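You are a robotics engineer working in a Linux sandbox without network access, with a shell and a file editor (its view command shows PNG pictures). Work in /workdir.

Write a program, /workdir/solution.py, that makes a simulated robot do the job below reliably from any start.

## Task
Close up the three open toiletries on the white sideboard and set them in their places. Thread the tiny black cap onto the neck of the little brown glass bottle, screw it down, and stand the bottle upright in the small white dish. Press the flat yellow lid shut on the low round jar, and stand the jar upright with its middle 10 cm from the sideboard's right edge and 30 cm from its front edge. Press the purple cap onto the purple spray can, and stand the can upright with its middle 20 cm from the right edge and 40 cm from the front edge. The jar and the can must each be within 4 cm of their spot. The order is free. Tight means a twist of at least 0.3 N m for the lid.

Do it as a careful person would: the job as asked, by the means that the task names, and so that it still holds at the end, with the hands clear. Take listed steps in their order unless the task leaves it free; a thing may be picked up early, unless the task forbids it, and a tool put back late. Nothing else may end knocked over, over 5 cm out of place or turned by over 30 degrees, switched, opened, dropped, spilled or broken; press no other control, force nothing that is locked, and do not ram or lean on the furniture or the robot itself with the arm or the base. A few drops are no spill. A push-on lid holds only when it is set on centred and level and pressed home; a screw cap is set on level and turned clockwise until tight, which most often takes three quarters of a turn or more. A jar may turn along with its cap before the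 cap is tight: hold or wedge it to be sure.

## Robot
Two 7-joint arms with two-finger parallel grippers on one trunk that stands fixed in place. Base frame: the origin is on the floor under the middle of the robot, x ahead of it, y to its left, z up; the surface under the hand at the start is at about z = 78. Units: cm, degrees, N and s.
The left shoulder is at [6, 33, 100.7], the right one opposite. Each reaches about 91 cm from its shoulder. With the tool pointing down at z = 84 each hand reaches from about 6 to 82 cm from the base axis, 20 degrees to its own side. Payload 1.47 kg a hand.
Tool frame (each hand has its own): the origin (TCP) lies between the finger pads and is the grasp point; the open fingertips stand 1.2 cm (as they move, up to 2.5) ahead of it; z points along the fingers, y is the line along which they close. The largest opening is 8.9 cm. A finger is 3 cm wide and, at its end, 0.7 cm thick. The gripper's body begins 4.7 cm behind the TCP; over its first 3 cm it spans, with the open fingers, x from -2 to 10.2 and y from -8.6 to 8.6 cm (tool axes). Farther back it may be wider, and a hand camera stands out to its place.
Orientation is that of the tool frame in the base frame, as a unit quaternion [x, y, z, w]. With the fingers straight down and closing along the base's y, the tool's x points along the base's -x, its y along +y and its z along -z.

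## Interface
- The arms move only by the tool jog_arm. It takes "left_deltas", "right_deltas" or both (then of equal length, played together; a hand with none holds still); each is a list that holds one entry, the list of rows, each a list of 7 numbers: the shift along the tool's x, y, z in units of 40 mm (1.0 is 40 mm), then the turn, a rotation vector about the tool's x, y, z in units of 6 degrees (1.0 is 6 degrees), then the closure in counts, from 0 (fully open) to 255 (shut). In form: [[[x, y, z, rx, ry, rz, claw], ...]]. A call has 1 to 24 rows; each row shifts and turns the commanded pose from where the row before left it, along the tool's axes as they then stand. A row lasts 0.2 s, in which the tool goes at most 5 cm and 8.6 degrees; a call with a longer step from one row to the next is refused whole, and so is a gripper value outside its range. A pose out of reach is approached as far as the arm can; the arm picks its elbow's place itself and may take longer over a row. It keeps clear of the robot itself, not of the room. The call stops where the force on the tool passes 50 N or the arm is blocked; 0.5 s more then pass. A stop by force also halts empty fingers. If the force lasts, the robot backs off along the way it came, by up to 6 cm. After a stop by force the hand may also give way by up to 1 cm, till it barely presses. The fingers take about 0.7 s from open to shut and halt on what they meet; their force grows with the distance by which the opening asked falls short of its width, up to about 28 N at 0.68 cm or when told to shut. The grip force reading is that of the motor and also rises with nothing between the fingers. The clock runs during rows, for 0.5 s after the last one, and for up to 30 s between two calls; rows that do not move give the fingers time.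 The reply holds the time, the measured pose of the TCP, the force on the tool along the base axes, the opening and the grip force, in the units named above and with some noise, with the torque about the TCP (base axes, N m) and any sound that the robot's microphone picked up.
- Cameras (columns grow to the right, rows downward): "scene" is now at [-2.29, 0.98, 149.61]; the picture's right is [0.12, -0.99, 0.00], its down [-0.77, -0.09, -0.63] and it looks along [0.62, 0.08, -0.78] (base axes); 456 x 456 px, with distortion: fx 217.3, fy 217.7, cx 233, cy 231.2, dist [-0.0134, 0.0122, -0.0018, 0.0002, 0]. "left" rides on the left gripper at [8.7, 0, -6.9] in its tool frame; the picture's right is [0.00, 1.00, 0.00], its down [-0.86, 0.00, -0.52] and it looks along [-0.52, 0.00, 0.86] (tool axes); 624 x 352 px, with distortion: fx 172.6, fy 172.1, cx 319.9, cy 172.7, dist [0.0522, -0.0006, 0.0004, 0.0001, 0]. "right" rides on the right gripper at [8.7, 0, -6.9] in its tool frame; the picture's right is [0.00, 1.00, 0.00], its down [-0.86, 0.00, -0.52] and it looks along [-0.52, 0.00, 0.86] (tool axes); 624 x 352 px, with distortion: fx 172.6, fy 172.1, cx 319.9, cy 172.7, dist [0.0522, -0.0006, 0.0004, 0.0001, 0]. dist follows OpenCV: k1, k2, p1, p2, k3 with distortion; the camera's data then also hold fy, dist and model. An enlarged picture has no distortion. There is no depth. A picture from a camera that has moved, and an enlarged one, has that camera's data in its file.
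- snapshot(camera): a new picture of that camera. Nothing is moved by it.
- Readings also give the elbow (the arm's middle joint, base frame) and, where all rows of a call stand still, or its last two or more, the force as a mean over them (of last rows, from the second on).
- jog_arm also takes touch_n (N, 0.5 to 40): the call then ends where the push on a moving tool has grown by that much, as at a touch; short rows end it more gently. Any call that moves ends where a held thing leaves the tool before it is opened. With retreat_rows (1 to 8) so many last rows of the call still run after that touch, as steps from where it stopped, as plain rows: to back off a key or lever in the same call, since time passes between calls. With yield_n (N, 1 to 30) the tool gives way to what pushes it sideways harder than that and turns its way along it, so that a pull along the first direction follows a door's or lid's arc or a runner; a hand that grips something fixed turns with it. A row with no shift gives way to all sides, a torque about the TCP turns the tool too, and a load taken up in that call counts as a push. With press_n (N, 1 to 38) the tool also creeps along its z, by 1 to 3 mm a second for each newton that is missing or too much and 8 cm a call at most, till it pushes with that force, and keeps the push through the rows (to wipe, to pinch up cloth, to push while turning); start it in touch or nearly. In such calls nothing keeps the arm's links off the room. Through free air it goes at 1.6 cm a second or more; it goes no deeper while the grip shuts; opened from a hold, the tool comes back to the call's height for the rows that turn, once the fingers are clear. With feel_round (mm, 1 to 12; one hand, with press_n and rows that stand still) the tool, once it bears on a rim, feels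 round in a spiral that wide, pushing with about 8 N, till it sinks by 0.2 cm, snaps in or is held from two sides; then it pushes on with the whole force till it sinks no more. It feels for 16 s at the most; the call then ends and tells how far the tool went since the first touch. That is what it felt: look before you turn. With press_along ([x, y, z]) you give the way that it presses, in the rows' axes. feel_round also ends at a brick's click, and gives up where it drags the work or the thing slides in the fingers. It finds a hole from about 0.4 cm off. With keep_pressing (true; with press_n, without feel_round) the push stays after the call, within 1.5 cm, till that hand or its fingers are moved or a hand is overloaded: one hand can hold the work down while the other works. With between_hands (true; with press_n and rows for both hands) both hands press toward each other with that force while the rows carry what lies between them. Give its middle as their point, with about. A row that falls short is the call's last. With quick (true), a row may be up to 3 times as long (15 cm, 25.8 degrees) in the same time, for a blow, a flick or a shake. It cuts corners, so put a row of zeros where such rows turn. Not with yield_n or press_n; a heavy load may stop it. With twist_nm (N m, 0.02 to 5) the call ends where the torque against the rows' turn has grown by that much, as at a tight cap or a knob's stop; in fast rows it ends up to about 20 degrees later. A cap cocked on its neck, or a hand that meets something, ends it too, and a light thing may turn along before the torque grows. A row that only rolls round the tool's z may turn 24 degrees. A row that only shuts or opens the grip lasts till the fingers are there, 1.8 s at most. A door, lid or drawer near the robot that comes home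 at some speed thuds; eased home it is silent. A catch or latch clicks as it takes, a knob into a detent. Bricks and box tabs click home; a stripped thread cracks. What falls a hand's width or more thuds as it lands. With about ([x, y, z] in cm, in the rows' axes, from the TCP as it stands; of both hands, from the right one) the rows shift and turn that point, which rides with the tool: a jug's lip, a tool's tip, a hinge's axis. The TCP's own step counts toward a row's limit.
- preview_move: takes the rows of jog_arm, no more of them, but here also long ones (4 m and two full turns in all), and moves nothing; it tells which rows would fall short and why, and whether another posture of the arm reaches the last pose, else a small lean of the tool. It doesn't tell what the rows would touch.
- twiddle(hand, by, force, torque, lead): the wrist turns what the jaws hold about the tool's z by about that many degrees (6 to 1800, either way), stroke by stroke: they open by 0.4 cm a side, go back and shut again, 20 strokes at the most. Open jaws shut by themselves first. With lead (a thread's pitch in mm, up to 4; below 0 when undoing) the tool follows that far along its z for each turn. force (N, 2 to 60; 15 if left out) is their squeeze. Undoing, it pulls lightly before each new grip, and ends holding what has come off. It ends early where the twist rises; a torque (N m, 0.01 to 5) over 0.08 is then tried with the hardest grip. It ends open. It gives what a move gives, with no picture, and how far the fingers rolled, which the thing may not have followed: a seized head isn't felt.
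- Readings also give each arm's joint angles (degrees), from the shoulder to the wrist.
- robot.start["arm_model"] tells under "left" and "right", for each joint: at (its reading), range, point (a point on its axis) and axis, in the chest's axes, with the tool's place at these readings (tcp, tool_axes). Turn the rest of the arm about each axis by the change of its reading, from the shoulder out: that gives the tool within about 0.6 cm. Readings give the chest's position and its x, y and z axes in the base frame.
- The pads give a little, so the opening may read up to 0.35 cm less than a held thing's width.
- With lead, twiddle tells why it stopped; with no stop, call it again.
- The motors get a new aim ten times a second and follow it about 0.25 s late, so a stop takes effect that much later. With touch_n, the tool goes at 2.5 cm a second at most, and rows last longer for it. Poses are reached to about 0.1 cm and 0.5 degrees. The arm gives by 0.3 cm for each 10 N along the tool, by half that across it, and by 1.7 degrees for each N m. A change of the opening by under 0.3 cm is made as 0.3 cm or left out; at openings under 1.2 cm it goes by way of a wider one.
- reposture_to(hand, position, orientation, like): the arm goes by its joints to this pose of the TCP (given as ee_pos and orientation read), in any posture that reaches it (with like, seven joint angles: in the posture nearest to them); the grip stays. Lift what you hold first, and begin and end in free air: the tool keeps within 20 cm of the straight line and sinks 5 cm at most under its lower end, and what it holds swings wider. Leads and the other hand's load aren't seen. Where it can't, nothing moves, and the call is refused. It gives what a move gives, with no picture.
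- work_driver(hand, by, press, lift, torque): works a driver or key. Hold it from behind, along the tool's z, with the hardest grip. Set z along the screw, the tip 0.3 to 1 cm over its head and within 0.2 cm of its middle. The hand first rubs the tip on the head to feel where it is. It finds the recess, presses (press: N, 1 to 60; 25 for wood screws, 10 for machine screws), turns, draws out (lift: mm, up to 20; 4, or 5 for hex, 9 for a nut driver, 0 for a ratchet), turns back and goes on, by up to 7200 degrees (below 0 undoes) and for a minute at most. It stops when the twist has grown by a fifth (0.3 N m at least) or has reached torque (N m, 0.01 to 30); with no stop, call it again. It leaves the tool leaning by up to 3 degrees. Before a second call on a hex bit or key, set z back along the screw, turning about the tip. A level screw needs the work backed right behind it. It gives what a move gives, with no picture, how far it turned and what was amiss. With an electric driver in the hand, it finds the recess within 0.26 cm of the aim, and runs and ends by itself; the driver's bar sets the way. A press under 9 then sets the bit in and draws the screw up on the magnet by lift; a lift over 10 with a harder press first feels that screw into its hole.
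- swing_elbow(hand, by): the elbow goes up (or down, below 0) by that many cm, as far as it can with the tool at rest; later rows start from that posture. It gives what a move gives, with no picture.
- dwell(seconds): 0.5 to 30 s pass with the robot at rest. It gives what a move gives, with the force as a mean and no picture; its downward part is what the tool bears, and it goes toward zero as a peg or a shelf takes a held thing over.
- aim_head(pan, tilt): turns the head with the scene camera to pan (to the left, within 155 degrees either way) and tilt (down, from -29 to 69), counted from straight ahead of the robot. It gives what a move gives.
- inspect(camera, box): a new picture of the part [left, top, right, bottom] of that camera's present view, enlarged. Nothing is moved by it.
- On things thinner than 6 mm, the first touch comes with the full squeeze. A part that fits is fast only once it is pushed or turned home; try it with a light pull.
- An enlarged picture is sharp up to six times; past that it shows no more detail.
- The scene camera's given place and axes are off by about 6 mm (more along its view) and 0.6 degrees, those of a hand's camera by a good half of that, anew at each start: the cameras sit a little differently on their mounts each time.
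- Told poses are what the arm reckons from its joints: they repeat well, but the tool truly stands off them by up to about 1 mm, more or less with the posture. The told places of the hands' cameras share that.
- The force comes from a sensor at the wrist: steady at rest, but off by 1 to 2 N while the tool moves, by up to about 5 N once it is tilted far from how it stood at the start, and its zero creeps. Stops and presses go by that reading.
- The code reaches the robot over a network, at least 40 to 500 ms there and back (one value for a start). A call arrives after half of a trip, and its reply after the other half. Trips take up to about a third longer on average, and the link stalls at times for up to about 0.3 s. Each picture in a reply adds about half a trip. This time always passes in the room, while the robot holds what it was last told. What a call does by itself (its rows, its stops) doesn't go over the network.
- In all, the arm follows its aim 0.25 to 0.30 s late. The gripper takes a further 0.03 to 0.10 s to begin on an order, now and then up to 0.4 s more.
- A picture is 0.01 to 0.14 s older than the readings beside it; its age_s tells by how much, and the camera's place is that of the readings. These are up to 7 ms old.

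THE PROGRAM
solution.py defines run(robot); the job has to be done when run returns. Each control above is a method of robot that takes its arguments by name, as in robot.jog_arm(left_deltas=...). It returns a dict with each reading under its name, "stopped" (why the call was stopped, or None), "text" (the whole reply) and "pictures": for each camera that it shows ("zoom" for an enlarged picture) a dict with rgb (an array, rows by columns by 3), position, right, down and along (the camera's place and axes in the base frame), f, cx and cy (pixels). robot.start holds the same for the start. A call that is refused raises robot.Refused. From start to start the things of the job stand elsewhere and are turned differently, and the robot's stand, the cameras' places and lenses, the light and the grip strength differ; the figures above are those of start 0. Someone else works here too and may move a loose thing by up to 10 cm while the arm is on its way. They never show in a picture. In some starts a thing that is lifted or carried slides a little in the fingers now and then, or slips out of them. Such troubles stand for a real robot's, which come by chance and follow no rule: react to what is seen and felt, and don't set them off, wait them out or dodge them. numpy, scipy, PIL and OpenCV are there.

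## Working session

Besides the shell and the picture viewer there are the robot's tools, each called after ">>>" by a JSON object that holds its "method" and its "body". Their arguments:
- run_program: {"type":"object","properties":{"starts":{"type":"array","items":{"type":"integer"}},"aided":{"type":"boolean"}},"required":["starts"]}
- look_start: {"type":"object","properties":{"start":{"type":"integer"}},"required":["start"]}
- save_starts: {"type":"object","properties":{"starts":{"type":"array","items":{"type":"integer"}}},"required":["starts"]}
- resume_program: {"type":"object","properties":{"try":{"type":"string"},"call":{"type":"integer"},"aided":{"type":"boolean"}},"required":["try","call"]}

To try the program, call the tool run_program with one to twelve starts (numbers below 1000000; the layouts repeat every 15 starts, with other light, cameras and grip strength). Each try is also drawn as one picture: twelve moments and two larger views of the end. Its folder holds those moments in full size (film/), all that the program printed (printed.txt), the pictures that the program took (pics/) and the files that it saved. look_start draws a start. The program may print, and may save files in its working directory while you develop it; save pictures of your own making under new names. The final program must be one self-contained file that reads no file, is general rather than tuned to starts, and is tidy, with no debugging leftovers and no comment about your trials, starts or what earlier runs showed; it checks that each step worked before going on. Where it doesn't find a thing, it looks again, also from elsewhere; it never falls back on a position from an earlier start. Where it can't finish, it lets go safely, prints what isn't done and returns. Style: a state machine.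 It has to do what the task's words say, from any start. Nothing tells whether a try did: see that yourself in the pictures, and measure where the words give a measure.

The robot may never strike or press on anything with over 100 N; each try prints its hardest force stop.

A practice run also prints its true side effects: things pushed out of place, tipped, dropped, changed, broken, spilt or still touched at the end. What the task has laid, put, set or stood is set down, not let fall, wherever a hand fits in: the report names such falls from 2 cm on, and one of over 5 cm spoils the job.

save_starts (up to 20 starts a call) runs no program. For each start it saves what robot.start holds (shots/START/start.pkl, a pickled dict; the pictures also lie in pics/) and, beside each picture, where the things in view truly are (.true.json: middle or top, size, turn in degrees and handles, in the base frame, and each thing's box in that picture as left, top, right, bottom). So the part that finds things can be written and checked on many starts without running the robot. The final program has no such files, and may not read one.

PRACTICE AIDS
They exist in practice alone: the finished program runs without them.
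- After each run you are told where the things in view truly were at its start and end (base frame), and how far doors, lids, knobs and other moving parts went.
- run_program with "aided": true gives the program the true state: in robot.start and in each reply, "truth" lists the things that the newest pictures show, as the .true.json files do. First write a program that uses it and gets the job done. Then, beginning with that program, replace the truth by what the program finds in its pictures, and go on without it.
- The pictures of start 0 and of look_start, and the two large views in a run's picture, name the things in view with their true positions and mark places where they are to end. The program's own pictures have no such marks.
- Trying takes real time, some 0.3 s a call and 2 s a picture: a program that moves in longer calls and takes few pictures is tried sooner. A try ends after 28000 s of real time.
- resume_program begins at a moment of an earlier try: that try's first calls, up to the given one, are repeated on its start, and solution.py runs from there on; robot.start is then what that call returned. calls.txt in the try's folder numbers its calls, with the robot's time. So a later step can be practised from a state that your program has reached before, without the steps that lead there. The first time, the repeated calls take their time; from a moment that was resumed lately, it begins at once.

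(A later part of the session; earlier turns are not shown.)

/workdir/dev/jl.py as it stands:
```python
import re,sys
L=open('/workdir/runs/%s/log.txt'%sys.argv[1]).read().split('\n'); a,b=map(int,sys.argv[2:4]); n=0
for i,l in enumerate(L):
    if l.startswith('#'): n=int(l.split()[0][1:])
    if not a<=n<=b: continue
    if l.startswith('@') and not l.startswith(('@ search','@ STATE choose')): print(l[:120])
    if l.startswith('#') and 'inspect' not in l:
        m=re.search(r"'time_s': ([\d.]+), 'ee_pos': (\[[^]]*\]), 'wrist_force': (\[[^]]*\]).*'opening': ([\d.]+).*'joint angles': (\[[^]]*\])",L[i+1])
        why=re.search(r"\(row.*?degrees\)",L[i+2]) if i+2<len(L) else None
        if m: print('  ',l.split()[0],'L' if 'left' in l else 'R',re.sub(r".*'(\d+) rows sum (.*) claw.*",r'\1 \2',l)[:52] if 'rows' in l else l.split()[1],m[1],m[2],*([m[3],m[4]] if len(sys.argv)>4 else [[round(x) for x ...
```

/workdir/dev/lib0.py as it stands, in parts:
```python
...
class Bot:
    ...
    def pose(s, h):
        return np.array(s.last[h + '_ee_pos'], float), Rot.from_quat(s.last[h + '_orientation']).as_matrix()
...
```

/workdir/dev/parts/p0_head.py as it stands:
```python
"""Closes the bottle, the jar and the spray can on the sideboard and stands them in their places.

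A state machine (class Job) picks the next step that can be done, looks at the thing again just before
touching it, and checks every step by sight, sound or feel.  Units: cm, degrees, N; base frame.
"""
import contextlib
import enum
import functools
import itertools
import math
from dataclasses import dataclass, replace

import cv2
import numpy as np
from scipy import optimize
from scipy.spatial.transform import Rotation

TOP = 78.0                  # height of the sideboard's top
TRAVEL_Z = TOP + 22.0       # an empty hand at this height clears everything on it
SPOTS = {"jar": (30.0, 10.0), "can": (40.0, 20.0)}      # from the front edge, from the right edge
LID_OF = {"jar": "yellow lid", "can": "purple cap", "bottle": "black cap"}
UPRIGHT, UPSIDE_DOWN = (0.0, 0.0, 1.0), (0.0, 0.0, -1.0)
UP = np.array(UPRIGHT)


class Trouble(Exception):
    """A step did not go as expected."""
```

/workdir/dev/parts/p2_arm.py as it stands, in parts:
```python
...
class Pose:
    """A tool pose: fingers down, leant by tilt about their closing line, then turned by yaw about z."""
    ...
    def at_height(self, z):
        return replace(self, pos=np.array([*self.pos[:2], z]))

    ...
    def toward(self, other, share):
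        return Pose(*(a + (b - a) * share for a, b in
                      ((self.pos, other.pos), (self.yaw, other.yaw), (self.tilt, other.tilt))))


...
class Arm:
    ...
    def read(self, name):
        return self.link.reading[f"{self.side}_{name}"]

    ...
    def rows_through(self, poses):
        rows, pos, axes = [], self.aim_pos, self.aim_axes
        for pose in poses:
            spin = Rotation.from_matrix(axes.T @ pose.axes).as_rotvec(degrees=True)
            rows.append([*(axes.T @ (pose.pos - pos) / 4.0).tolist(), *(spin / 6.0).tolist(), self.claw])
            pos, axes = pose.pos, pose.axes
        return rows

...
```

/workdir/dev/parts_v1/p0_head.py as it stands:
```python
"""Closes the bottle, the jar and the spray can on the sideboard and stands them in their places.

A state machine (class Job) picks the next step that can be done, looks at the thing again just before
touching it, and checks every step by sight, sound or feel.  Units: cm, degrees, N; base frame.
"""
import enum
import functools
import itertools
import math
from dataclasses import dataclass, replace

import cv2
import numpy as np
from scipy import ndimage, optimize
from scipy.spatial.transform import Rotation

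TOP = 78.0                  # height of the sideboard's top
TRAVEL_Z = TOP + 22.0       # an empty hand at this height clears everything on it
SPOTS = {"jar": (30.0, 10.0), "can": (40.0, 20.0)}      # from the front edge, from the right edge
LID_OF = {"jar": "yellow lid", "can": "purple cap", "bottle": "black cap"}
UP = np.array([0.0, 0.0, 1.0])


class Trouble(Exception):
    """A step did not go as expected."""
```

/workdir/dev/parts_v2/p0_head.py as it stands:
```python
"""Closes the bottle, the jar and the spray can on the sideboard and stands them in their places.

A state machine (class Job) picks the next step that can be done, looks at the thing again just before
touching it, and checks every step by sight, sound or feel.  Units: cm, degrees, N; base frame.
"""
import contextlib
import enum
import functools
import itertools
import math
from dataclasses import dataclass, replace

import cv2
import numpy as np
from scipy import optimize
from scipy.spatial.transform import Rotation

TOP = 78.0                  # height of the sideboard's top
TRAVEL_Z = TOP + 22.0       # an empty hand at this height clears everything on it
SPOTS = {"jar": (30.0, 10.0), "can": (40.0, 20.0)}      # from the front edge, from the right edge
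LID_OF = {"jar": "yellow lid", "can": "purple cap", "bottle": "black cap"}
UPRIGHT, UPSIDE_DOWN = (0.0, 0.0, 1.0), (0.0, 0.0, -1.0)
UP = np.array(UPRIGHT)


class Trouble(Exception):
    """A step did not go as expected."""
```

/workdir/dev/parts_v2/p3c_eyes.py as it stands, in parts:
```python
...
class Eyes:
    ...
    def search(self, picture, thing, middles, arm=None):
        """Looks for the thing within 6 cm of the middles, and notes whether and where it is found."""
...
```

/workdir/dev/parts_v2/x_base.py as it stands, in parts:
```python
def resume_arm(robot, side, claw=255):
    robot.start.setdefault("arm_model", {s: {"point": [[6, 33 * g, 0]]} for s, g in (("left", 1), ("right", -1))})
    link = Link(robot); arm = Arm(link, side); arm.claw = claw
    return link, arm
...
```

```bash
cd /workdir; grep -n -B3 "TROUBLE" runs/045_start7001/log.txt | head -5 | cut -c1-300; python dev/jl.py 045_start7001 235 300 | cut -c1-230
```

```text
856-#283 jog_arm {'right_deltas': '6 rows sum [0.94, -0.41, 1.71, 0.13, -0.22, 0.2] claw 255'}
857-    {'stopped': None, 'time_s': 559.3, 'ee_pos': [80.12, -11.43, 88.54], 'wrist_force': [-0.3, 0.1, -0.3], 'ft_torque': [0.03, -0.02, 0.0], 'opening': 3.15, 'grip_force': 28.2, 'joint angles': [26.9, 76.9, 20.6, 30.2, 93.2, -49.2, -93.6]}
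858-    right hand out of reach, approached as far as the arm can: row 3 (row 3: the arm is stretched; short by 0.6 cm and 0.0 degrees) | right joints allow a turn about the tool's z of: [270.0, -80.0]
859:@ TROUBLE the right arm did not get there: it fell short
--
   #235 R 1 [0.0, 0.0, 0.1, 0.0, 0.0, 0.0] 472.4 [45.47, -7.32, 87.63] [27, 7, 6, 125, -1, 48, 94]  
   #236 R 14 [0.0, 0.0, 0.06, 0.0, 0.0, 56.0] 475.9 [45.43, -7.32, 87.59] [30, 7, 3, 125, -1, 48, 149]  
   #237 R 1 [0.0, 0.0, 0.0, 0.0, 0.0, 0.0] 477.1 [45.49, -7.22, 87.5] [30, 7, 3, 125, -1, 48, 150]  
   #238 R 7 [0.0, 0.0, -0.16, 0.0, 0.0, -56.0] 479.3 [45.46, -7.28, 87.63] [27, 7, 7, 125, -1, 48, 94]  
   #239 R 1 [0.0, 0.0, 0.0, 0.0, 0.0, 0.0] 480.5 [45.46, -7.28, 87.64] [27, 7, 7, 125, -1, 48, 94]  
   #240 R 1 [0.0, 0.0, 0.1, 0.0, 0.0, 0.0] 481.5 [45.46, -7.28, 87.63] [27, 7, 7, 125, -1, 48, 94]  
   #241 R 14 [0.0, 0.0, 0.06, 0.0, 0.0, 56.0] 483.4 [45.42, -7.27, 87.62] [27, 7, 6, 125, -1, 48, 105]  STOP
@ STATE leave_bottle 483.4 ('black cap', 'right', 0.0, [45.4, -7.3, 84.6], 'h 0.25', 'turned 263')
   #242 R 1 [0.0, 0.0, 0.0, 0.0, 0.0, 0.0] 484.6 [45.42, -7.26, 87.61] [27, 7, 6, 125, -1, 48, 104]  
   #243 R 3 [0.01, -0.0, -6.0, -0.09, 0.0, 17.22] 486.0 [45.41, -7.25, 93.58] [28, 2, 6, 120, 0, 58, 121]  
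   #244 R 3 [12.0, -0.0, 0.0, 0.0, 0.0, 0.0] 487.4 [45.86, -19.23, 93.69] [20, -7, -1, 130, 0, 57, 107]  
   #245 R 17 [15.87, 15.61, -17.03, 0.06, -0.09, -75.47] 491.6 [33.12, -39.09, 110.69] [31, -45, -26, 126, -18, 95, 22]  
   #246 R reposture_to 493.1 [33.06, -38.98, 110.61] [6, -40, -12, 127, -8, 92, 9]  
   #247 L 1 [0.0, 0.0, 0.0, 0.0, 0.0, 0.0] 494.5 [45.44, -6.01, 82.55] [20, 32, 4, 125, 106, 71, -159]  
   #248 L 4 [7.88, 0.0, -1.39, 0.0, 0.0, 0.0] 496.1 [45.39, -5.97, 90.56] [20, 20, 5, 129, 104, 68, -150]  
@ STATE survey 496.1 
   #249 L 24 [8.3, 5.91, -42.23, 54.61, -56.42, -43.02] 501.6 [34.42, 35.22, 109.78] [-42, -59, 15, 143, 31, 80, -52]  
   #250 L 5 [-1.16, -3.8, -1.33, 6.11, -23.51, -29.33] 503.4 [33.4, 39.17, 110.68] [-57, -45, 27, 126, 19, 95, -24]  
   #251 L reposture_to 505.2 [32.96, 39.05, 110.7] [-20, -39, 4, 127, 3, 91, -3]  
@ STATE approach 505.2 ('closed bottle', 'right', -62.0, [82.8, -11.7, 78.8], 'h 27.08', 'turned 263')
   #253 R 1 [0.0, 0.0, 0.0, 0.0, 0.0, 0.0] 507.3 [33.02, -38.99, 110.65] [6, -39, -12, 127, -8, 92, 9]  
   #254 R 23 [7.7, 5.45, 28.88, 52.1, 61.69, -85.94] 512.9 [45.5, -8.15, 100.13] [101, -60, -80, 139, 2, 34, -77]  
   #255 R 2 [5.3, 0.0, -2.82, 0.0, 0.0, 0.0] 514.0 [45.57, -8.18, 106.07] [98, -58, -72, 135, 4, 39, -72]  
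   #256 R reposture_to 516.1 [45.59, -8.16, 105.94] [55, -14, -44, 129, 60, 65, -111]  
   #257 R 2 [-5.23, -0.05, 2.82, -0.21, 0.01, -0.01] 517.3 [45.55, -8.13, 100.04] [56, -7, -46, 133, 66, 65, -122]  
@ sight right closed bottle 3.0 fit 0.61 [45.41 -7.3 ]  [ 0.01 -0.05]
   #259 R 3 [-7.67, -0.08, 3.98, 0.0, 0.0, 0.0] 520.0 [45.42, -8.16, 91.46] [54, 7, -46, 135, 78, 70, -137]  
@ sight right closed bottle 0.9 fit 0.60 [45.41 -7.35]  [ 0.06 -0.11]
   #261 R 1 [-0.03, 0.04, -0.05, 0.0, 0.0, 0.0] 521.5 [45.41, -8.15, 91.46] [54, 7, -46, 135, 78, 70, -137]  
   #262 R 1 [-0.15, 0.09, -0.07, 0.32, 0.01, -0.26] 522.5 [45.54, -8.36, 91.33] [53, 8, -46, 135, 78, 70, -138]  
@ STATE take 522.5 ('closed bottle', 'right', -62.0, [82.8, -11.7, 78.8], 'h 7.77', 'turned 263')
   #263 R 18 [-7.59, 0.0, 4.04, 0.0, 0.0, 0.0] 526.9 [45.53, -8.35, 82.83] [50, 25, -43, 134, 89, 77, -150]  
   #264 R 1 [0.0, 0.0, 0.0, 0.0, 0.0, 0.0] 528.3 [45.53, -8.36, 82.83] [50, 25, -43, 134, 89, 77, -150]  
@ STATE carry 528.3 ('closed bottle', 'right', -62.0, [82.8, -11.7, 78.8], 'h -0.73', 'turned 263')
   #265 R 4 [2.71, 0.0, -1.44, 0.0, 0.0, 0.0] 529.9 [45.52, -8.37, 85.87] [51, 19, -45, 134, 86, 75, -146]  
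@ watch closed bottle 0.0
   #267 R 24 [4.95, 14.47, 9.31, -60.0, -0.0, 31.9] 535.9 [63.1, -6.21, 85.96] [67, 32, -42, 117, 165, 25, -146]  
   #268 R 14 [4.21, 5.56, 7.93, -35.0, 0.0, 18.61] 539.5 [72.94, -10.7, 85.92] [65, 71, -59, 70, 176, -20, -108]  
@ watch closed bottle 0.0
@ glance right fit 0.52 [ 82.3  -12.08] [0.   0.02]
   #271 R 16 [6.64, -1.48, 6.52, 0.0, 0.0, 0.0] 544.0 [79.75, -11.3, 88.84] [36, 78, -27, 25, 147, -40, -107] (row 14: the arm is stretched; short by 0.6 cm and 0.0 degrees) 
   #272 R 7 [0.78, -0.36, 1.91, -0.38, -0.12, 0.18] 545.8 [79.91, -11.49, 88.57] [28, 75, 16, 34, 95, -48, -90] (row 4: the arm is stretched; short by 0.6 cm and 0.0 degrees) 
   #273 R 6 [0.92, -0.51, 1.61, -0.09, -0.09, -0.31] 547.0 [79.88, -11.37, 88.57] [28, 76, 17, 31, 96, -49, -92] (row 2: the arm is stretched; short by 0.4 cm and 0.0 degrees) 
   #274 R 6 [0.95, -0.4, 1.66, 0.12, -0.31, 0.2] 548.2 [79.87, -11.47, 88.65] [28, 76, 18, 31, 96, -49, -94] (row 2: the arm is stretched; short by 0.5 cm and 0.0 degrees) 
   #275 R 6 [0.87, -0.5, 1.68, -0.12, 0.26, -0.18] 549.4 [79.86, -11.47, 88.51] [28, 77, 18, 30, 96, -49, -94] (row 2: the arm is stretched; short by 0.5 cm and 0.0 degrees) 
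   #276 R 6 [1.0, -0.5, 1.62, 0.15, 0.19, 0.25] 550.6 [79.93, -11.35, 88.66] [28, 76, 17, 31, 96, -49, -92] (row 2: the arm is stretched; short by 0.4 cm and 0.0 degrees) 
   #277 R 6 [0.85, -0.37, 1.66, -0.15, -0.09, -0.21] 551.8 [79.85, -11.42, 88.51] [28, 76, 17, 32, 95, -49, -92] (row 2: the arm is stretched; short by 0.5 cm and 0.0 degrees) 
   #278 R 6 [1.01, -0.45, 1.64, 0.12, -0.16, 0.22] 553.1 [79.85, -11.44, 88.65] [28, 75, 17, 34, 95, -49, -91] (row 2: the arm is stretched; short by 0.5 cm and 0.0 degrees) 
   #279 R 6 [0.89, -0.47, 1.71, 0.02, -0.0, -0.24] 554.3 [79.85, -11.44, 88.64] [28, 75, 17, 34, 95, -49, -91] (row 2: the arm is stretched; short by 0.5 cm and 0.0 degrees) 
   #280 R 6 [0.89, -0.47, 1.7, 0.02, -0.0, -0.24] 555.5 [79.86, -11.48, 88.53] [27, 76, 20, 33, 93, -49, -93] (row 2: the arm is stretched; short by 0.5 cm and 0.0 degrees) 
   #281 R 6 [0.98, -0.51, 1.63, -0.12, 0.4, 0.52] 556.7 [79.96, -11.46, 88.63] [27, 77, 20, 31, 93, -50, -93] (row 2: the arm is stretched; short by 0.5 cm and 0.0 degrees) 
   #282 R 6 [0.85, -0.47, 1.6, -0.08, 0.01, -0.3] 557.9 [79.84, -11.37, 88.6] [27, 77, 20, 30, 93, -50, -93] (row 2: the arm is stretched; short by 0.4 cm and 0.0 degrees) 
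   #283 R 6 [0.94, -0.41, 1.71, 0.13, -0.22, 0.2] 559.3 [80.12, -11.43, 88.54] [27, 77, 21, 30, 93, -49, -94] (row 3: the arm is stretched; short by 0.6 cm and 0.0 degrees) 
@ TROUBLE the right arm did not get there: it fell short
@ STATE recover 559.3 
   #284 R 1 [0.0, 0.0, 0.0, 0.0, 0.0, 0.0] 560.2 [80.12, -11.42, 88.53] [27, 77, 21, 30, 93, -49, -94]  
@ STATE survey 560.2 
   #285 R 15 [11.48, 37.56, -25.66, 1.31, -0.1, -0.9] 561.5 [80.07, -11.63, 90.46] [26, 74, 21, 32, 94, -50, -94] (row 1: the arm is stretched; short by 2.0 cm and 0.0 degrees) 
   #286 R 24 [8.54, 2.61, -5.98, -0.08, -0.0, -0.16] 563.1 [79.95, -11.5, 91.84] [27, 76, 24, 26, 95, -51, -100] (row 4: the arm is stretched; short by 0.5 cm and 0.0 degrees) 
   #287 R 24 [7.42, 3.65, -5.71, -0.24, 0.0, -0.12] 565.4 [79.81, -11.65, 93.9] [26, 74, 30, 25, 91, -53, -103] (row 6: the arm is stretched; short by 0.6 cm and 0.0 degrees) 
   #288 R 24 [5.72, 5.36, -5.66, -0.25, -0.09, -0.13] 566.5 [79.79, -11.76, 93.88] [25, 74, 30, 26, 91, -53, -103] (row 1: the arm is stretched; short by 0.4 cm and 0.0 degrees) 
   #289 R 24 [5.73, 5.24, -5.68, -0.08, -0.0, -0.16] 567.5 [79.8, -11.79, 93.86] [26, 75, 29, 25, 91, -54, -103] (row 1: the arm is stretched; short by 0.5 cm and 0.0 degrees) 
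   #290 R 24 [5.74, 5.22, -5.7, 0.15, -0.57, 0.22] 568.5 [79.8, -11.76, 93.84] [26, 75, 29, 25, 91, -53, -103] (row 1: the arm is stretched; short by 0.5 cm and 1.0 degrees) 
   #291 R 24 [5.76, 5.25, -5.71, 0.06, -0.4, 0.18] 569.5 [79.8, -11.76, 93.83] [26, 75, 29, 25, 91, -53, -103] (row 1: the arm is stretched; short by 0.5 cm and 0.0 degrees) 
   #292 R 24 [5.77, 5.25, -5.71, 0.06, -0.4, 0.18] 570.5 [79.8, -11.76, 93.83] [26, 75, 29, 25, 91, -53, -103] (row 1: the arm is stretched; short by 0.5 cm and 0.0 degrees) 
   #293 R 24 [5.77, 5.25, -5.71, 0.06, -0.4, 0.18] 571.5 [79.8, -11.76, 93.83] [26, 75, 29, 25, 91, -53, -103] (row 1: the arm is stretched; short by 0.5 cm and 0.0 degrees) 
   #294 R 24 [5.77, 5.25, -5.71, 0.06, -0.4, 0.18] 572.4 [79.83, -11.73, 93.82] [26, 75, 30, 24, 91, -53, -103] (row 1: the arm is stretched; short by 0.5 cm and 0.0 degrees) 
   #295 R 24 [5.77, 5.28, -5.73, -0.04, -0.25, -0.28] 573.5 [79.8, -11.73, 93.89] [26, 75, 30, 24, 91, -53, -104] (row 1: the arm is stretched; short by 0.4 cm and 0.0 degrees) 
   #296 R 24 [5.72, 5.27, -5.68, -0.04, -0.25, -0.28] 574.4 [79.8, -11.73, 93.89] [26, 75, 30, 24, 91, -53, -104] (row 1: the arm is stretched; short by 0.5 cm and 0.0 degrees) 
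   #297 R 24 [5.72, 5.27, -5.68, -0.04, -0.25, -0.28] 575.4 [79.8, -11.73, 93.89] [26, 75, 30, 24, 91, -53, -104] (row 1: the arm is stretched; short by 0.4 cm and 0.0 degrees) 
@ TROUBLE the right arm did not get there: it fell short
@ STATE recover 575.4 
   #298 R 1 [0.0, 0.0, 0.0, 0.0, 0.0, 0.0] 576.4 [79.8, -11.73, 93.89] [26, 75, 30, 24, 91, -53, -104]  
@ STATE survey 576.4 
   #299 R 14 [6.97, 37.21, -22.87, 1.35, -0.35, -1.02] 577.4 [79.71, -11.97, 94.78] [25, 73, 30, 26, 92, -54, -104] (row 1: the arm is stretched; short by 2.1 cm and 0.0 degrees) 
   #300 R 24 [4.92, 6.27, -5.89, -0.14, 0.36, 0.31] 578.8 [79.68, -11.88, 95.86] [25, 72, 30, 27, 92, -54, -104] (row 3: the arm is stretched; short by 0.6 cm and 0.0 degrees) 
```

```bash
cd /workdir; python dev/jl.py 045_start11 245 281 | cut -c1-230
```

```text
   #245 R 14 [0.0, 0.0, 0.06, 0.0, 0.0, 56.0] 465.0 [51.57, -9.59, 87.71] [24, 14, 3, 115, 0, 52, 110]  STOP
@ STATE leave_bottle 465.0 ('black cap', 'right', 0.0, [51.6, -9.8, 84.6], 'h 0.34', 'turned 274')
   #246 R 1 [0.0, 0.0, 0.0, 0.0, 0.0, 0.0] 466.1 [51.56, -9.57, 87.7] [24, 14, 3, 115, -1, 52, 109]  
   #247 R 3 [-0.03, 0.01, -6.0, 0.42, -0.01, 5.86] 467.4 [51.57, -9.53, 93.71] [25, 10, 2, 110, 0, 60, 115]  
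   #248 R 3 [12.0, 0.0, 0.0, 0.0, 0.0, 0.0] 468.7 [52.09, -21.5, 93.73] [17, 2, -3, 119, 0, 58, 101]  
   #249 R 17 [12.48, 20.84, -17.11, -0.18, 0.27, -75.47] 472.8 [33.3, -39.19, 110.72] [27, -43, -24, 126, -16, 94, 19]  
   #250 R reposture_to 474.1 [33.05, -39.05, 110.74] [6, -39, -12, 127, -8, 92, 9]  
   #251 L 1 [0.0, 0.0, 0.0, 0.0, 0.0, 0.0] 475.2 [51.52, -8.71, 82.56] [19, 40, 5, 111, 104, 68, -152]  
   #252 L 4 [7.88, 0.0, -1.39, 0.0, 0.0, 0.0] 476.7 [51.45, -8.68, 90.47] [19, 29, 6, 115, 102, 66, -144]  
@ STATE survey 476.7 
   #253 L 24 [7.77, 11.58, -44.4, 51.97, -51.72, -37.6] 482.1 [35.43, 33.98, 109.7] [-37, -58, 12, 145, 34, 77, -57]  
   #254 L 6 [-2.17, -4.61, -1.93, 8.74, -28.21, -34.76] 484.0 [33.54, 39.05, 110.91] [-57, -44, 27, 125, 18, 95, -23]  
   #255 L reposture_to 485.6 [33.01, 38.95, 110.72] [-20, -38, 5, 127, 3, 91, -3]  
@ STATE approach 485.6 ('closed bottle', 'right', -25.0, [82.1, -11.9, 78.8], 'h 26.74', 'turned 274')
   #257 R 1 [0.0, 0.0, 0.0, 0.0, 0.0, 0.0] 487.5 [33.02, -39.02, 110.73] [6, -39, -12, 127, -8, 92, 9]  
   #258 R 13 [20.73, -20.53, 19.95, 8.44, 24.97, -38.09] 490.7 [51.39, -9.89, 99.96] [30, -9, -2, 131, -1, 34, 1]  
@ sight right closed bottle 3.0 fit 0.53 [51.36 -9.52]  [-0.    0.04]
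   #260 R 3 [-3.49, -0.32, 7.43, 0.0, 0.0, 0.0] 492.4 [51.19, -9.65, 91.72] [29, -2, -2, 138, -1, 19, 1]  
@ sight right closed bottle 0.9 fit 0.51 [51.3  -9.59]  [-0.02  0.  ]
   #262 R 1 [-0.03, 0.02, -0.01, 0.0, 0.0, 0.0] 493.7 [51.18, -9.66, 91.75] [29, -2, -2, 138, -1, 19, 1]  
   #263 R 1 [-0.05, -0.01, -0.07, 0.13, -0.04, -0.22] 494.7 [51.18, -9.66, 91.74] [29, -2, -2, 138, -1, 19, 1]  
@ STATE take 494.7 ('closed bottle', 'right', -25.0, [82.1, -11.9, 78.8], 'h 7.75', 'turned 274')
   #264 R 18 [-3.63, 0.0, 7.79, 0.0, 0.0, 0.0] 499.0 [51.13, -9.72, 83.23] [29, 10, -1, 141, 0, 4, 1]  
   #265 R 1 [0.0, 0.0, 0.0, 0.0, 0.0, 0.0] 500.8 [51.12, -9.73, 83.22] [29, 10, -1, 141, 0, 4, 1]  
@ STATE carry 500.8 ('closed bottle', 'right', -25.0, [82.1, -11.9, 78.8], 'h -0.77', 'turned 274')
   #266 R 9 [2.76, 0.0, -5.91, 0.0, 0.0, 0.0] 503.3 [51.18, -9.68, 89.82] [29, 0, -1, 139, -1, 16, 1]  
@ watch closed bottle 0.0
   #268 R 24 [15.87, 4.53, 7.4, -2.78, 0.0, 5.95] 509.2 [69.01, -6.69, 89.78] [27, 30, -5, 98, 2, 28, 1]  
   #269 R 18 [9.51, 8.97, 4.44, -2.08, 0.0, 4.46] 513.5 [81.71, -12.09, 89.83] [18, 53, -4, 58, 5, 44, -2]  
@ watch closed bottle 0.0
@ glance right fit 0.41 [ 82.37 -12.04] [0.07 0.06]
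   #272 R 1 [-0.3, 0.0, 0.63, 0.0, 0.0, 0.0] 515.1 [81.73, -12.05, 89.1] [18, 54, -4, 58, 5, 43, -2]  
@ watch closed bottle 0.0
@ glance right fit 0.42 [ 82.37 -12.04] [0.07 0.06]
@ STATE set_down 515.1 ('closed bottle', 'right', -25.0, [82.4, -12.0, 78.8], 'h 5.11', 'turned 274')
   #275 R 1 [0.23, 0.22, 0.11, 0.0, 0.0, 0.0] 516.6 [82.03, -12.17, 89.08] [18, 54, -4, 57, 5, 44, -2]  
   #276 R 24 [-2.54, 0.0, 5.44, 0.0, 0.0, 0.0] 521.9 [82.0, -12.17, 84.01] [18, 58, -4, 59, 5, 38, -2]  STOP
   #277 R 1 [0.0, 0.0, 0.0, 0.0, 0.0, 0.0] 523.0 [82.0, -12.17, 83.99] [18, 58, -4, 59, 5, 38, -2]  
   #278 R 3 [3.61, 0.01, -7.82, 0.21, -0.0, 0.1] 524.4 [81.96, -12.22, 92.64] [18, 53, -4, 54, 4, 48, -2]  
@ sight right closed bottle 0.9 fit 0.51 [ 82.22 -12.13]  [-0.06  0.04]
@ STATE survey 524.4 
   #280 R 17 [-41.97, 15.82, -36.5, -5.97, -24.77, 27.16] 529.0 [32.81, -39.06, 110.54] [-2, -39, -7, 128, -4, 91, 5]  
@ STATE finish 529.0 ('closed bottle', 'right', -25.0, [82.4, -12.0, 78.8], 'h 26.55', 'turned 274')
```

```bash
cd /workdir; for r in 045_start0 045_start7; do n=$(grep -c '^#' runs/$r/log.txt); python dev/jl.py $r $((n-27)) $n | grep -v "^@ \(sight\|watch\|glance\)" | cut -c1-170; done
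```

```text
   #309 L reposture_to 608.7 [33.0, 39.02, 110.61] [-17, -38, 2, 127, 2, 91, -2]  
@ STATE approach 608.7 ('closed bottle', 'left', -62.0, [89.2, 15.9, 78.8], 'h 27.05', 'turned 271')
   #311 L 1 [0.0, 0.0, 0.0, 0.0, 0.0, 0.0] 610.3 [33.0, 39.01, 110.63] [-17, -38, 3, 127, 2, 91, -2]  
   #312 L 18 [9.42, 21.49, 31.4, -19.82, 62.1, 33.25] 614.6 [55.13, 6.62, 99.99] [80, 2, -52, 147, -1, -30, 2]  
   #314 L 3 [-7.68, -0.18, 3.96, 0.0, 0.0, 0.0] 616.3 [55.12, 6.87, 91.39] [70, 24, -48, 146, -15, -48, 25]  
   #316 L 1 [-0.01, 0.08, -0.02, 0.0, 0.0, 0.0] 617.6 [55.09, 6.87, 91.38] [70, 24, -48, 147, -15, -48, 25]  
   #317 L 1 [-0.08, 0.25, -0.11, -0.3, 0.13, 0.01] 618.5 [54.82, 6.63, 91.38] [71, 24, -49, 147, -14, -48, 24]  
@ STATE take 618.5 ('closed bottle', 'left', -62.0, [89.2, 15.9, 78.8], 'h 7.82', 'turned 271')
   #318 L 18 [-7.59, 0.0, 4.04, 0.0, 0.0, 0.0] 622.9 [54.79, 6.67, 82.82] [64, 44, -40, 142, -10, -62, 30]  
   #319 L 1 [0.0, 0.0, 0.0, 0.0, 0.0, 0.0] 624.0 [54.78, 6.68, 82.83] [64, 44, -40, 142, -10, -62, 30]  
@ STATE carry 624.0 ('closed bottle', 'left', -62.0, [89.2, 15.9, 78.8], 'h -0.73', 'turned 271')
   #320 L 4 [2.71, 0.0, -1.44, 0.0, 0.0, 0.0] 625.6 [54.72, 6.68, 85.91] [66, 37, -43, 144, -12, -58, 28]  
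   #322 L 24 [6.66, -11.25, 12.53, 10.46, -0.0, -5.56] 631.6 [72.26, 11.63, 85.95] [46, 49, -39, 113, -18, -41, 40]  
   #323 L 10 [3.07, -3.78, 5.78, 4.36, 0.0, -2.32] 634.3 [79.51, 13.62, 85.94] [36, 55, -34, 96, -19, -31, 42]  
   #326 L 16 [6.23, -4.13, 5.75, 0.0, 0.0, 0.0] 639.0 [88.17, 16.05, 88.8] [13, 61, -11, 68, -35, -14, 41]  
@ STATE set_down 639.0 ('closed bottle', 'left', -62.0, [89.6, 16.0, 78.8], 'h 5.24', 'turned 271')
   #329 L 1 [0.2, -0.16, 0.38, 0.0, 0.0, 0.0] 641.1 [88.61, 16.13, 88.79] [12, 62, -10, 66, -36, -13, 40]  
   #330 L 24 [-5.3, 0.0, 2.82, 0.0, 0.0, 0.0] 646.5 [88.74, 16.01, 83.62] [14, 69, -14, 62, -31, -16, 41]  STOP
   #331 L 1 [0.0, 0.0, 0.0, 0.0, 0.0, 0.0] 647.6 [88.72, 16.1, 83.61] [14, 69, -14, 62, -31, -16, 40]  
   #332 L 3 [7.61, 0.0, -4.03, 0.03, 0.0, 0.05] 648.9 [88.68, 16.07, 91.97] [10, 58, -4, 68, -36, -9, 37]  
@ STATE survey 648.9 
   #334 L 22 [-17.15, -14.44, -55.52, 11.91, -62.1, -19.78] 654.5 [32.77, 38.77, 110.7] [20, -43, -20, 127, -14, 94, 18]  
   #335 L reposture_to 655.8 [33.02, 38.97, 110.6] [6, -39, -12, 127, -8, 92, 10]  
@ STATE finish 655.8 ('closed bottle', 'left', -62.0, [89.6, 16.0, 78.8], 'h 27.04', 'turned 271')
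   #249 L reposture_to 490.0 [33.0, 38.95, 110.73] [-20, -38, 4, 127, 3, 91, -3]  
@ STATE approach 490.0 ('closed bottle', 'right', -62.0, [86.2, -2.3, 78.8], 'h 27.18', 'turned 268')
   #251 R 1 [0.0, 0.0, 0.0, 0.0, 0.0, 0.0] 491.9 [33.01, -38.99, 110.74] [13, -41, -16, 127, -10, 92, 13]  
   #252 R 20 [12.74, -27.31, 38.0, 26.21, 61.96, -43.41] 497.4 [52.04, 6.48, 100.06] [72, 10, -36, 137, -14, -28, 16]  
   #254 R 3 [-7.71, 0.06, 3.89, 0.0, 0.0, 0.0] 499.7 [51.96, 6.39, 91.42] [67, 26, -32, 137, -13, -43, 20]  
   #256 R 1 [-0.05, 0.05, -0.09, 0.0, 0.0, 0.0] 500.9 [51.95, 6.3, 91.43] [67, 26, -32, 137, -13, -43, 20]  
   #257 R 1 [-0.08, -0.01, -0.0, 0.08, 0.12, -0.23] 501.8 [51.94, 6.27, 91.35] [67, 26, -32, 137, -13, -44, 20]  
@ STATE take 501.8 ('closed bottle', 'right', -62.0, [86.2, -2.3, 78.8], 'h 7.79', 'turned 268')
   #258 R 18 [-7.59, 0.0, 4.04, 0.0, 0.0, 0.0] 506.1 [51.92, 6.23, 82.8] [64, 43, -28, 133, -9, -55, 23]  
   #259 R 1 [0.0, 0.0, 0.0, 0.0, 0.0, 0.0] 507.3 [51.9, 6.24, 82.8] [64, 43, -28, 133, -9, -55, 23]  
@ STATE carry 507.3 ('closed bottle', 'right', -62.0, [86.2, -2.3, 78.8], 'h -0.76', 'turned 268')
   #260 R 4 [2.68, 0.0, -1.43, 0.0, 0.0, 0.0] 508.8 [51.86, 6.21, 85.8] [65, 37, -30, 135, -10, -51, 22]  
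   #262 R 24 [6.53, 12.85, 12.28, -22.97, -0.0, 12.21] 514.6 [70.35, 1.49, 85.96] [60, 52, -35, 106, 10, -28, 26]  
   #263 R 8 [2.7, 2.73, 5.07, -7.66, 0.0, 4.07] 517.0 [76.5, -0.13, 85.94] [60, 63, -42, 90, 19, -16, 28]  
   #266 R 16 [6.43, 3.15, 6.13, 0.0, 0.0, 0.0] 521.6 [85.18, -2.32, 88.72] [44, 68, -36, 66, 14, -5, 26]  
@ STATE set_down 521.6 ('closed bottle', 'right', -62.0, [86.6, -2.2, 78.8], 'h 5.16', 'turned 268')
   #269 R 1 [0.21, -0.03, 0.4, 0.0, 0.0, 0.0] 523.5 [85.63, -2.29, 88.8] [43, 69, -37, 64, 14, -4, 26]  
   #270 R 24 [-5.3, 0.0, 2.82, 0.0, 0.0, 0.0] 528.9 [85.74, -2.2, 83.59] [42, 77, -38, 60, 16, -6, 29]  STOP
   #271 R 1 [0.0, 0.0, 0.0, 0.0, 0.0, 0.0] 530.0 [85.76, -2.3, 83.61] [42, 77, -38, 60, 16, -6, 29]  
   #272 R 3 [7.61, -0.01, -4.03, -0.12, 0.0, -0.22] 531.4 [85.7, -2.25, 92.18] [43, 66, -36, 65, 13, -1, 24]  
@ STATE survey 531.4 
   #274 R 23 [-15.05, 33.32, -53.04, -9.12, -62.07, 15.16] 538.5 [32.88, -38.88, 110.64] [37, -48, -28, 126, -21, 97, 26]  
   #275 R reposture_to 539.9 [33.04, -39.01, 110.77] [9, -40, -13, 127, -9, 92, 11]  
@ STATE finish 539.9 ('closed bottle', 'right', -62.0, [86.6, -2.2, 78.8], 'h 27.21', 'turned 268')
```

```bash
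cd /workdir; cat > /tmp/steep.py <<'EOF'
import re,glob,ast,sys,collections
rows=[]
for run in sorted(glob.glob('/workdir/runs/*')):
    try: L=open(run+'/log.txt').read().split('\n')
    except OSError: continue
    st='';cur=None
    for i,l in enumerate(L):
        if l.startswith('@ STATE'):
            st=l.split()[2]
            if st=='approach':
                m=re.search(r"\('([a-z ]+)', '(\w+)', ([-\d.]+), (\[.*?\])",l)
                cur=m and dict(run=run[14:],thing=m[1],side=m[2],tilt=float(m[3]),target=m[4],q=[],take=None,short=0); rows+= [cur] if cur else []
        if l.startswith('#') and 'inspect' not in l and cur and cur['side'] in l and i+2<len(L):
            m=re.search(r"'ee_pos': (\[[^]]*\]).*'joint angles': (\[[^]]*\])",L[i+1])
            if m:
                q=ast.literal_eval(m[2]); p=ast.literal_eval(m[1])
                if st=='take': cur['take']=q; cur['pos']=p
                if st in('carry','set_down','set_lid_on'): cur['q'].append(q); cur['short']+='short by' in L[i+2]
rows=[r for r in rows if r['take'] and r['q'] and r['tilt']<=-35]
G=collections.defaultdict(list)
for r in rows:
    key=(r['thing'],r['side'][0],r['tilt'],round(r['pos'][0]/4),round(r['pos'][1]/4),round(ast.literal_eval(r['target'])[0]/4),round(r['q'][-1][4]/60),r['short']>0); G[key].append(r)
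for k,v in sorted(G.items()):
    r=v[-1]; f=lambda q:[round(x) for x in q]
    print(len(v),r['run'],r['thing'][-3:],r['side'][0],r['tilt'],[round(x) for x in r['pos'][:2]],r['target'][:12],f(r['take']),'end',f(r['q'][-1]),'SHORT' if r['short'] else '')
EOF
python /tmp/steep.py
```

```text
1 039_start9 tle l -45.0 [62, -11] [56.5, -6.0, [30, 41, 7, 94, -90, 11, 95] end [27, 20, 2, 116, -80, -6, 73] 
1 030_start9 tle l -45.0 [62, -11] [56.5, -6.0, [12, 46, 32, 94, -100, 24, 92] end [0, 24, 32, 114, -91, 3, 76] 
2 043_start7081 tle r -55.0 [72, -14] [57.5, -7.9, [43, 41, -29, 100, -94, 15, 130] end [-29, 15, 53, 125, -156, 10, 145] 
1 020_start12 tle l -62.0 [41, -2] [84.6, 21.5, [72, 37, -29, 153, -5, -68, 18] end [18, 47, -20, 90, -28, -22, 38] 
2 028_start12 tle l -62.0 [42, 0] [84.6, 21.4, [148, -60, -117, 157, -2, -54, -62] end [169, -54, -139, 84, 50, -28, -72] 
1 043_start7017 tle l -62.0 [42, 1] [84.8, 21.5, [27, 8, 9, 148, 151, 40, -168] end [27, 49, -18, 72, 129, 1, -114] 
1 045_start12 tle l -62.0 [42, 0] [84.6, 21.4, [52, 17, -30, 139, 103, 61, -149] end [27, 48, -18, 74, 127, 2, -112] 
2 045_start0 tle l -62.0 [55, 7] [89.2, 15.9, [64, 44, -40, 142, -10, -62, 30] end [10, 58, -4, 68, -36, -9, 37] 
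4 045_start7065 tle l -62.0 [55, 6] [89.5, 15.9, [30, 35, -3, 142, -1, -60, 2] end [11, 57, 0, 71, -5, -10, 4] 
1 039_start12 tle l -35.0 [42, 0] [84.4, 21.4, [33, 9, 12, 152, 10, -16, -9] end [-16, 55, 37, 63, -14, 39, -31] 
2 043_start7129 tle l -35.0 [42, -3] [80.8, 10.2, [76, 17, -44, 141, -60, -18, 56] end [0, 46, 23, 75, -29, 28, 17] 
2 030_start6 tle l -35.0 [52, 10] [80.6, 5.6,  [33, 13, -9, 145, -10, -13, 9] end [17, 47, 4, 69, -5, 29, 2] 
1 019_start1 tle l -35.0 [58, -7] [77.5, 1.4,  [34, 31, 2, 115, -10, -1, 8] end [21, 44, 3, 75, -4, 26, 2] 
1 043_start7081 tle l -35.0 [57, -7] [78.0, 1.1,  [30, 31, 5, 115, -27, 0, 22] end [15, 44, 12, 76, -15, 26, 9] 
1 043_start7161 tle l -35.0 [55, 9] [80.6, 5.9,  [31, 17, -11, 139, -28, -12, 25] end [10, 48, 15, 69, -19, 30, 10] 
2 043_start7001 tle r -62.0 [45, -9] [82.8, -11.8 [50, 24, -44, 134, 89, 77, -150] end [107, -50, -94, 161, -15, -19, -53] SHORT
1 043_start7001 tle r -62.0 [45, -8] [82.8, -11.8 [120, -64, -112, 159, -10, -28, -73] end [108, -61, -82, 159, 33, -20, -95] SHORT
1 045_start7001 tle r -62.0 [46, -8] [82.8, -11.7 [50, 25, -43, 134, 89, 77, -150] end [27, 77, 21, 30, 93, -49, -94] SHORT
3 045_start7 tle r -62.0 [52, 6] [86.2, -2.3, [64, 43, -28, 133, -9, -55, 23] end [43, 66, -36, 65, 13, -1, 24] 
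2 045_start7065 can r -35.0 [49, 29] [74.5, -10.1 [57, 40, -3, 84, 4, 21, -3] end [30, 24, -14, 89, 9, 32, -5] 
1 038_start3 can r -35.0 [54, 25] [79.5, -14.8 [41, 43, 19, 77, -51, 40, 66] end [11, 38, 10, 70, -36, 47, 53] 
2 021_start28 can r -35.0 [62, 21] [69.6, -14.8 [30, 46, 19, 76, -25, 26, 14] end [0, 15, 16, 108, -9, 23, 6] 
1 028_start13 can r -35.0 [62, 21] [69.7, -15.2 [65, 48, -29, 76, 38, 29, -22] end [60, 21, -48, 107, 33, 26, -22] 
4 043_start7033 can r -35.0 [62, 21] [69.4, -15.2 [54, 45, -13, 76, 18, 25, -11] end [43, 16, -29, 109, 17, 23, -12] 
3 045_start7 can r -35.0 [69, 12] [74.6, -14.9 [44, 44, -11, 78, 16, 24, -10] end [32, 25, -20, 95, 16, 27, -11] 
```

```bash
cd /workdir; sed -n 264,268p runs/045_start7001/calls.txt | cut -c1-260; cat dev/xb.sh; cat dev/parts/x_base.py | head -40; grep -l preview dev/*.py dev/parts*/* 2>/dev/null
```

```text
264 528.3 s jog_arm
265 529.9 s jog_arm
266 530.1 s inspect
267 535.9 s jog_arm
268 539.5 s jog_arm
cd /workdir/dev/parts; cat p0_head.py p1_things.py p2_arm.py x_base.py $1 > /workdir/solution.py

def resume_arm(robot, side, claw=255):
    robot.start.setdefault("arm_model", {s: {"point": [[6, 33 * g, 0]]} for s, g in (("left", 1), ("right", -1))})
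    link = Link(robot); arm = Arm(link, side); arm.claw = claw
    return link, arm
def force(arm): return np.array(arm.read("wrist_force"))
dev/e1.py
```

```bash
cd /workdir/dev; cat > parts/x6.py <<'EOF'
def run(robot):
    link, arm = resume_arm(robot, "right")
    arm.pose = replace(arm.pose, yaw=arm.pose.yaw)
    p0 = arm.pose; print(p0)
    way = [p0.at_height(85.9), Pose(np.array([72.94,-10.7,85.9]), p0.yaw - 107.6, p0.tilt), Pose(np.array([81.9,-11.9,88.7]), p0.yaw - 107.6, p0.tilt)]
    for n in (1, 7):
        poses = [a.toward(b, (i + 1) / n) for a, b in zip([p0, *way], way) for i in range(n)]
        r = robot.preview_move(right_deltas=[arm.rows_through(poses)])
        print({k: v for k, v in r.items() if k not in ('pictures', 'truth') and not k.startswith(('left', 'chest', 'head'))})
    r = robot.preview_move(right_deltas=[arm.rows_through([p0.at_height(90.0)])])
    print({k: v for k, v in r.items() if k not in ('pictures', 'truth') and not k.startswith(('left', 'chest', 'head'))})
EOF
./xb.sh x6.py 2>/dev/null || bash xb.sh x6.py; grep -n preview e1.py | head
```

```text
27:    rep = robot.preview_move(right_deltas=[[[-14,6,6,0,0,0,0]]])
```

>>> {"method": "resume_program", "body": {"try": "045_start7001", "call": 264, "aided": true}}

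```text
start 7001: the program ran to its end; ended at 529 s after 3 calls; force stops 0; side effects: essential oil is still touched; picture: runs/046_start7001/film.png
truly, at the start (base frame, cm): oil dropper bottle middle [56.9, -22.3, 82.0], turned 148.0 degrees; trinket dish middle [82.3, -12.1, 79.2], turned -22.0 degrees; body butter jar middle [47.4, -17.1, 80.5], turned -107.0 degrees; white sideboard top top [58.0, 35.0, 78.0], turned -90.0 degrees; hair spray can middle [45.7, 16.3, 85.7], turned -168.0 degrees; lid middle [36.0, 10.0, 80.1], turned -90.0 degrees; lid middle [37.0, -5.0, 78.9], turned -90.0 degrees; lid middle [36.0, -20.0, 78.5], turned -90.0 degrees
truly, at the end (base frame, cm): oil dropper bottle middle [45.5, -7.3, 82.0], turned 122.0 degrees; trinket dish middle [82.3, -12.1, 79.2], turned -22.0 degrees; body butter jar middle [54.4, -30.4, 80.5], turned 145.0 degrees; white sideboard top top [58.0, 35.0, 78.0], turned -90.0 degrees; hair spray can middle [64.3, -20.4, 85.7], turned 152.0 degrees; lid middle [45.5, -7.3, 85.5], turned -107.0 degrees; lid middle [54.4, -30.4, 82.8], turned 159.0 degrees; lid middle [64.3, -20.4, 92.4], turned -130.0 degrees; hairbrush middle [62.4, 24.0, 79.6], turned 1.0 degrees; hair clump middle [69.6, 24.2, 81.4]; sideboard right door middle [25.2, -11.6, 45.9], turned to 0.0 degrees (shut 0.0, open 88.0); hairbrush middle [61.3, 38.6, 79.6], turned 9.0 degrees
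truly, parts that move: sideboard right door turns from 0 (shut) to 88 (open) degrees: 0 at the start, 0 to 0 on the way, 0 at the end; sideboard top drawer slides from 0 (shut) to 400 (open) mm: 0 at the start, 0 to 0 on the way, 0 at the end
Pose(pos=array([45.55, -8.38, 82.83]), yaw=-86.72020082533615, tilt=-62.083876005343896)
{'stopped': None, 'text': 'right hand would fall short: row 3 (row 3: the arm is stretched; short by 2.3 cm and 0.0 degrees; another posture of the arm reaches the last pose)', 'right hand would fall short': 'row 3 (row 3: the arm is stretched; short by 2.3 cm and 0.0 degrees; another posture of the arm reaches the last pose)'}
{'stopped': None, 'text': 'right hand would fall short: row 20, 21 (row 20: the arm is stretched; short by 0.6 cm and 0.0 degrees; another posture of the arm reaches the last pose)', 'right hand would fall short': 'row 20, 21 (row 20: the arm is stretched; short by 0.6 cm and 0.0 degrees; another posture of the arm reaches the last pose)'}
{'stopped': None, 'text': 'every row is in reach', 'every row is in reach': ''}
```

```bash
cd /workdir; grep -n "STATE approach.*closed bottle" runs/043_start7001/log.txt | head -2;  python dev/jl.py 043_start7001 255 275 | grep -v "^@ \(sight\|watch\|glance\)" | cut -c1-210
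```

```text
754:@ STATE approach 460.2 ('closed bottle', 'right', -62.0, [82.8, -11.8, 78.8], 'h 27.15', 'turned 262')
930:@ STATE approach 571.1 ('closed bottle', 'right', -62.0, [82.8, -11.8, 78.8], 'h 16.33', 'turned 262')
   #255 R 18 [-7.59, 0.0, 4.04, 0.0, 0.0, 0.0] 475.7 [44.97, -8.08, 82.8] [120, -64, -112, 159, -10, -28, -73]  
   #256 R 1 [0.0, 0.0, 0.0, 0.0, 0.0, 0.0] 477.1 [44.96, -8.07, 82.81] [120, -64, -112, 159, -10, -28, -73]  
@ STATE carry 477.1 ('closed bottle', 'right', -62.0, [82.8, -11.8, 78.8], 'h -0.75', 'turned 262')
   #257 R 4 [2.69, 0.0, -1.43, 0.0, 0.0, 0.0] 478.7 [44.94, -8.1, 85.83] [116, -59, -105, 160, -8, -26, -69]  
   #259 R 16 [10.31, 13.78, 19.38, -68.63, 0.0, 36.49] 483.3 [71.65, -10.74, 85.79] [175, -92, -93, 80, 26, -85, -89] (row 16: joint 1 at its end (1 is at the shoulder); short by 1.2 cm and 3.0 degrees) 
   #260 R 4 [0.6, -0.28, 1.08, -3.12, -0.04, 1.56] 484.7 [71.58, -10.57, 85.86] [175, -92, -93, 81, 26, -85, -88] (row 3: joint 1 at its end (1 is at the shoulder); short by 0.6 cm and 2.0 degrees) 
   #261 R 3 [0.58, -0.14, 1.2, -3.44, -0.13, 1.63] 485.9 [71.58, -10.65, 85.82] [175, -92, -93, 80, 26, -86, -88] (row 2: joint 1 at its end (1 is at the shoulder); short by 0.6 cm and 2.0 degrees) 
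   #262 R 3 [0.61, -0.22, 1.17, -2.9, -0.04, 1.42] 487.1 [71.72, -10.77, 85.84] [175, -92, -93, 80, 26, -85, -88] (row 2: joint 1 at its end (1 is at the shoulder); short by 0.6 cm and 2.0 degrees) 
   #263 R 3 [0.52, -0.31, 1.04, -2.9, -0.04, 1.42] 488.2 [71.72, -10.77, 85.84] [175, -92, -93, 80, 26, -85, -88] (row 2: joint 1 at its end (1 is at the shoulder); short by 0.6 cm and 2.0 degrees) 
@ TROUBLE the right arm did not get there: it fell short
@ STATE recover 488.2 ('closed bottle', 'right', -62.0, [82.8, -11.8, 78.8], 'h 2.28', 'turned 262')
   #264 R 1 [0.0, 0.0, 0.0, 0.0, 0.0, 0.0] 489.2 [71.72, -10.77, 85.84] [175, -92, -93, 80, 26, -85, -88]  
@ STATE survey 489.2 
   #265 R 14 [17.0, 35.76, -20.98, -1.12, -0.04, 0.47] 490.4 [71.73, -10.92, 92.26] [175, -82, -94, 80, 36, -85, -90] (row 2: joint 1 at its end (1 is at the shoulder); short by 0.6 cm and 0.0 degrees) 
   #266 R 24 [7.45, 4.96, -5.72, -0.05, 0.39, 0.19] 492.4 [71.71, -11.0, 94.56] [175, -79, -94, 79, 39, -85, -90] (row 6: joint 1 at its end (1 is at the shoulder); short by 0.6 cm and 0.0 degrees) 
   #267 R 24 [5.68, 6.92, -5.46, 0.3, -0.18, -0.03] 493.8 [71.72, -10.99, 94.63] [176, -79, -94, 79, 40, -85, -91] (row 2: joint 1 at its end (1 is at the shoulder); short by 0.7 cm and 0.0 degrees) 
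   #268 R 24 [5.61, 6.93, -5.44, 0.32, 0.33, 0.01] 495.4 [71.68, -10.92, 95.82] [175, -78, -94, 79, 41, -85, -91] (row 4: joint 1 at its end (1 is at the shoulder); short by 0.6 cm and 0.0 degrees) 
   #269 R 24 [4.71, 8.01, -5.24, -0.41, -0.07, -0.18] 497.0 [71.69, -11.15, 96.94] [175, -77, -93, 79, 42, -85, -92] (row 4: joint 1 at its end (1 is at the shoulder); short by 0.6 cm and 0.0 degrees) 
@ TROUBLE the right arm did not get there: it fell short
@ STATE recover 497.0 ('closed bottle', 'right', -62.0, [82.8, -11.8, 78.8], 'h 13.38', 'turned 262')
   #270 R 1 [0.0, 0.0, 0.0, 0.0, 0.0, 0.0] 498.0 [71.69, -11.15, 96.93] [175, -77, -93, 79, 42, -85, -92]  
@ STATE survey 498.0 
   #271 R 11 [7.26, 35.4, -15.68, -1.05, -0.16, 0.1] 499.0 [71.67, -11.19, 97.61] [175, -76, -93, 78, 42, -85, -92] (row 1: joint 1 at its end (1 is at the shoulder); short by 2.4 cm and 0.0 degrees) 
   #272 R 24 [3.41, 10.07, -5.2, -0.18, 0.1, -0.35] 500.1 [71.68, -11.27, 97.89] [175, -76, -93, 78, 42, -85, -93] (row 1: joint 1 at its end (1 is at the shoulder); short by 0.3 cm and 0.0 degrees) 
   #273 R 24 [3.15, 10.0, -5.09, 0.08, -0.21, 0.06] 501.3 [71.7, -11.39, 98.16] [175, -74, -95, 78, 45, -84, -92] (row 2: joint 1 at its end (1 is at the shoulder); short by 0.7 cm and 0.0 degrees) 
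   #274 R 24 [2.89, 9.88, -5.0, -0.16, 0.51, -0.31] 502.7 [71.57, -11.55, 98.91] [175, -73, -94, 78, 46, -84, -92] (row 3: joint 1 at its end (1 is at the shoulder); short by 0.5 cm and 0.0 degrees) 
   #275 R 24 [2.34, 10.21, -4.77, -0.22, 0.56, -0.2] 503.9 [71.59, -11.54, 98.93] [175, -74, -93, 78, 45, -85, -93] (row 1: joint 1 at its end (1 is at the shoulder); short by 0.4 cm and 1.0 degrees) 
@ TROUBLE the right arm did not get there: it fell short
@ STATE recover 503.9 ('closed bottle', 'right', -62.0, [82.8, -11.8, 78.8], 'h 15.37', 'turned 262')
```

```bash
cd /workdir/dev; python jl.py 043_start7001 246 254 | grep "#" | cut -c1-150; cat > parts/x6.py <<'EOF'
def run(robot):
    link, arm = resume_arm(robot, "right")
    p0 = arm.pose; print(p0, arm.read("joint angles"))
    yaw = p0.yaw - 77.7 - 3.5
    way = [p0.at_height(82.8), p0.at_height(85.8), Pose(np.array([73.0,-10.9,85.8]), yaw, p0.tilt), Pose(np.array([81.9,-11.9,88.7]), yaw, p0.tilt)]
    for n in (1, 6):
        poses = [a.toward(b, (i + 1) / n) for a, b in zip([p0, *way], way) for i in range(n)]
        print(robot.preview_move(right_deltas=[arm.rows_through(poses)])['text'])
EOF
bash xb.sh x6.py
```

```text
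   #246 L reposture_to 460.2 [33.02, 38.97, 110.7] [-20, -38, 5, 127, 3, 91, -4]  
   #248 R 1 [0.0, 0.0, 0.0, 0.0, 0.0, 0.0] 462.2 [32.99, -38.96, 110.71] [6, -40, -12, 127, -7, 92, 9]  
   #249 R 20 [7.8, -8.95, 30.34, 37.07, 61.84, -61.79] 467.0 [45.1, -7.94, 99.91] [91, -48, -69, 159, 0, -5, -52]  
   #251 R 3 [-7.68, -0.02, 3.94, 0.0, 0.0, 0.0] 468.8 [44.94, -8.03, 91.27] [107, -53, -91, 162, -4, -19, -62]  
   #253 R 1 [-0.01, 0.04, -0.01, 0.0, 0.0, 0.0] 470.3 [45.06, -8.13, 91.31] [107, -53, -91, 161, -4, -19, -62]  
   #254 R 1 [0.06, -0.05, -0.0, 0.14, 0.16, -0.17] 471.3 [44.94, -8.04, 91.33] [107, -53, -91, 161, -4, -19, -62]  
```

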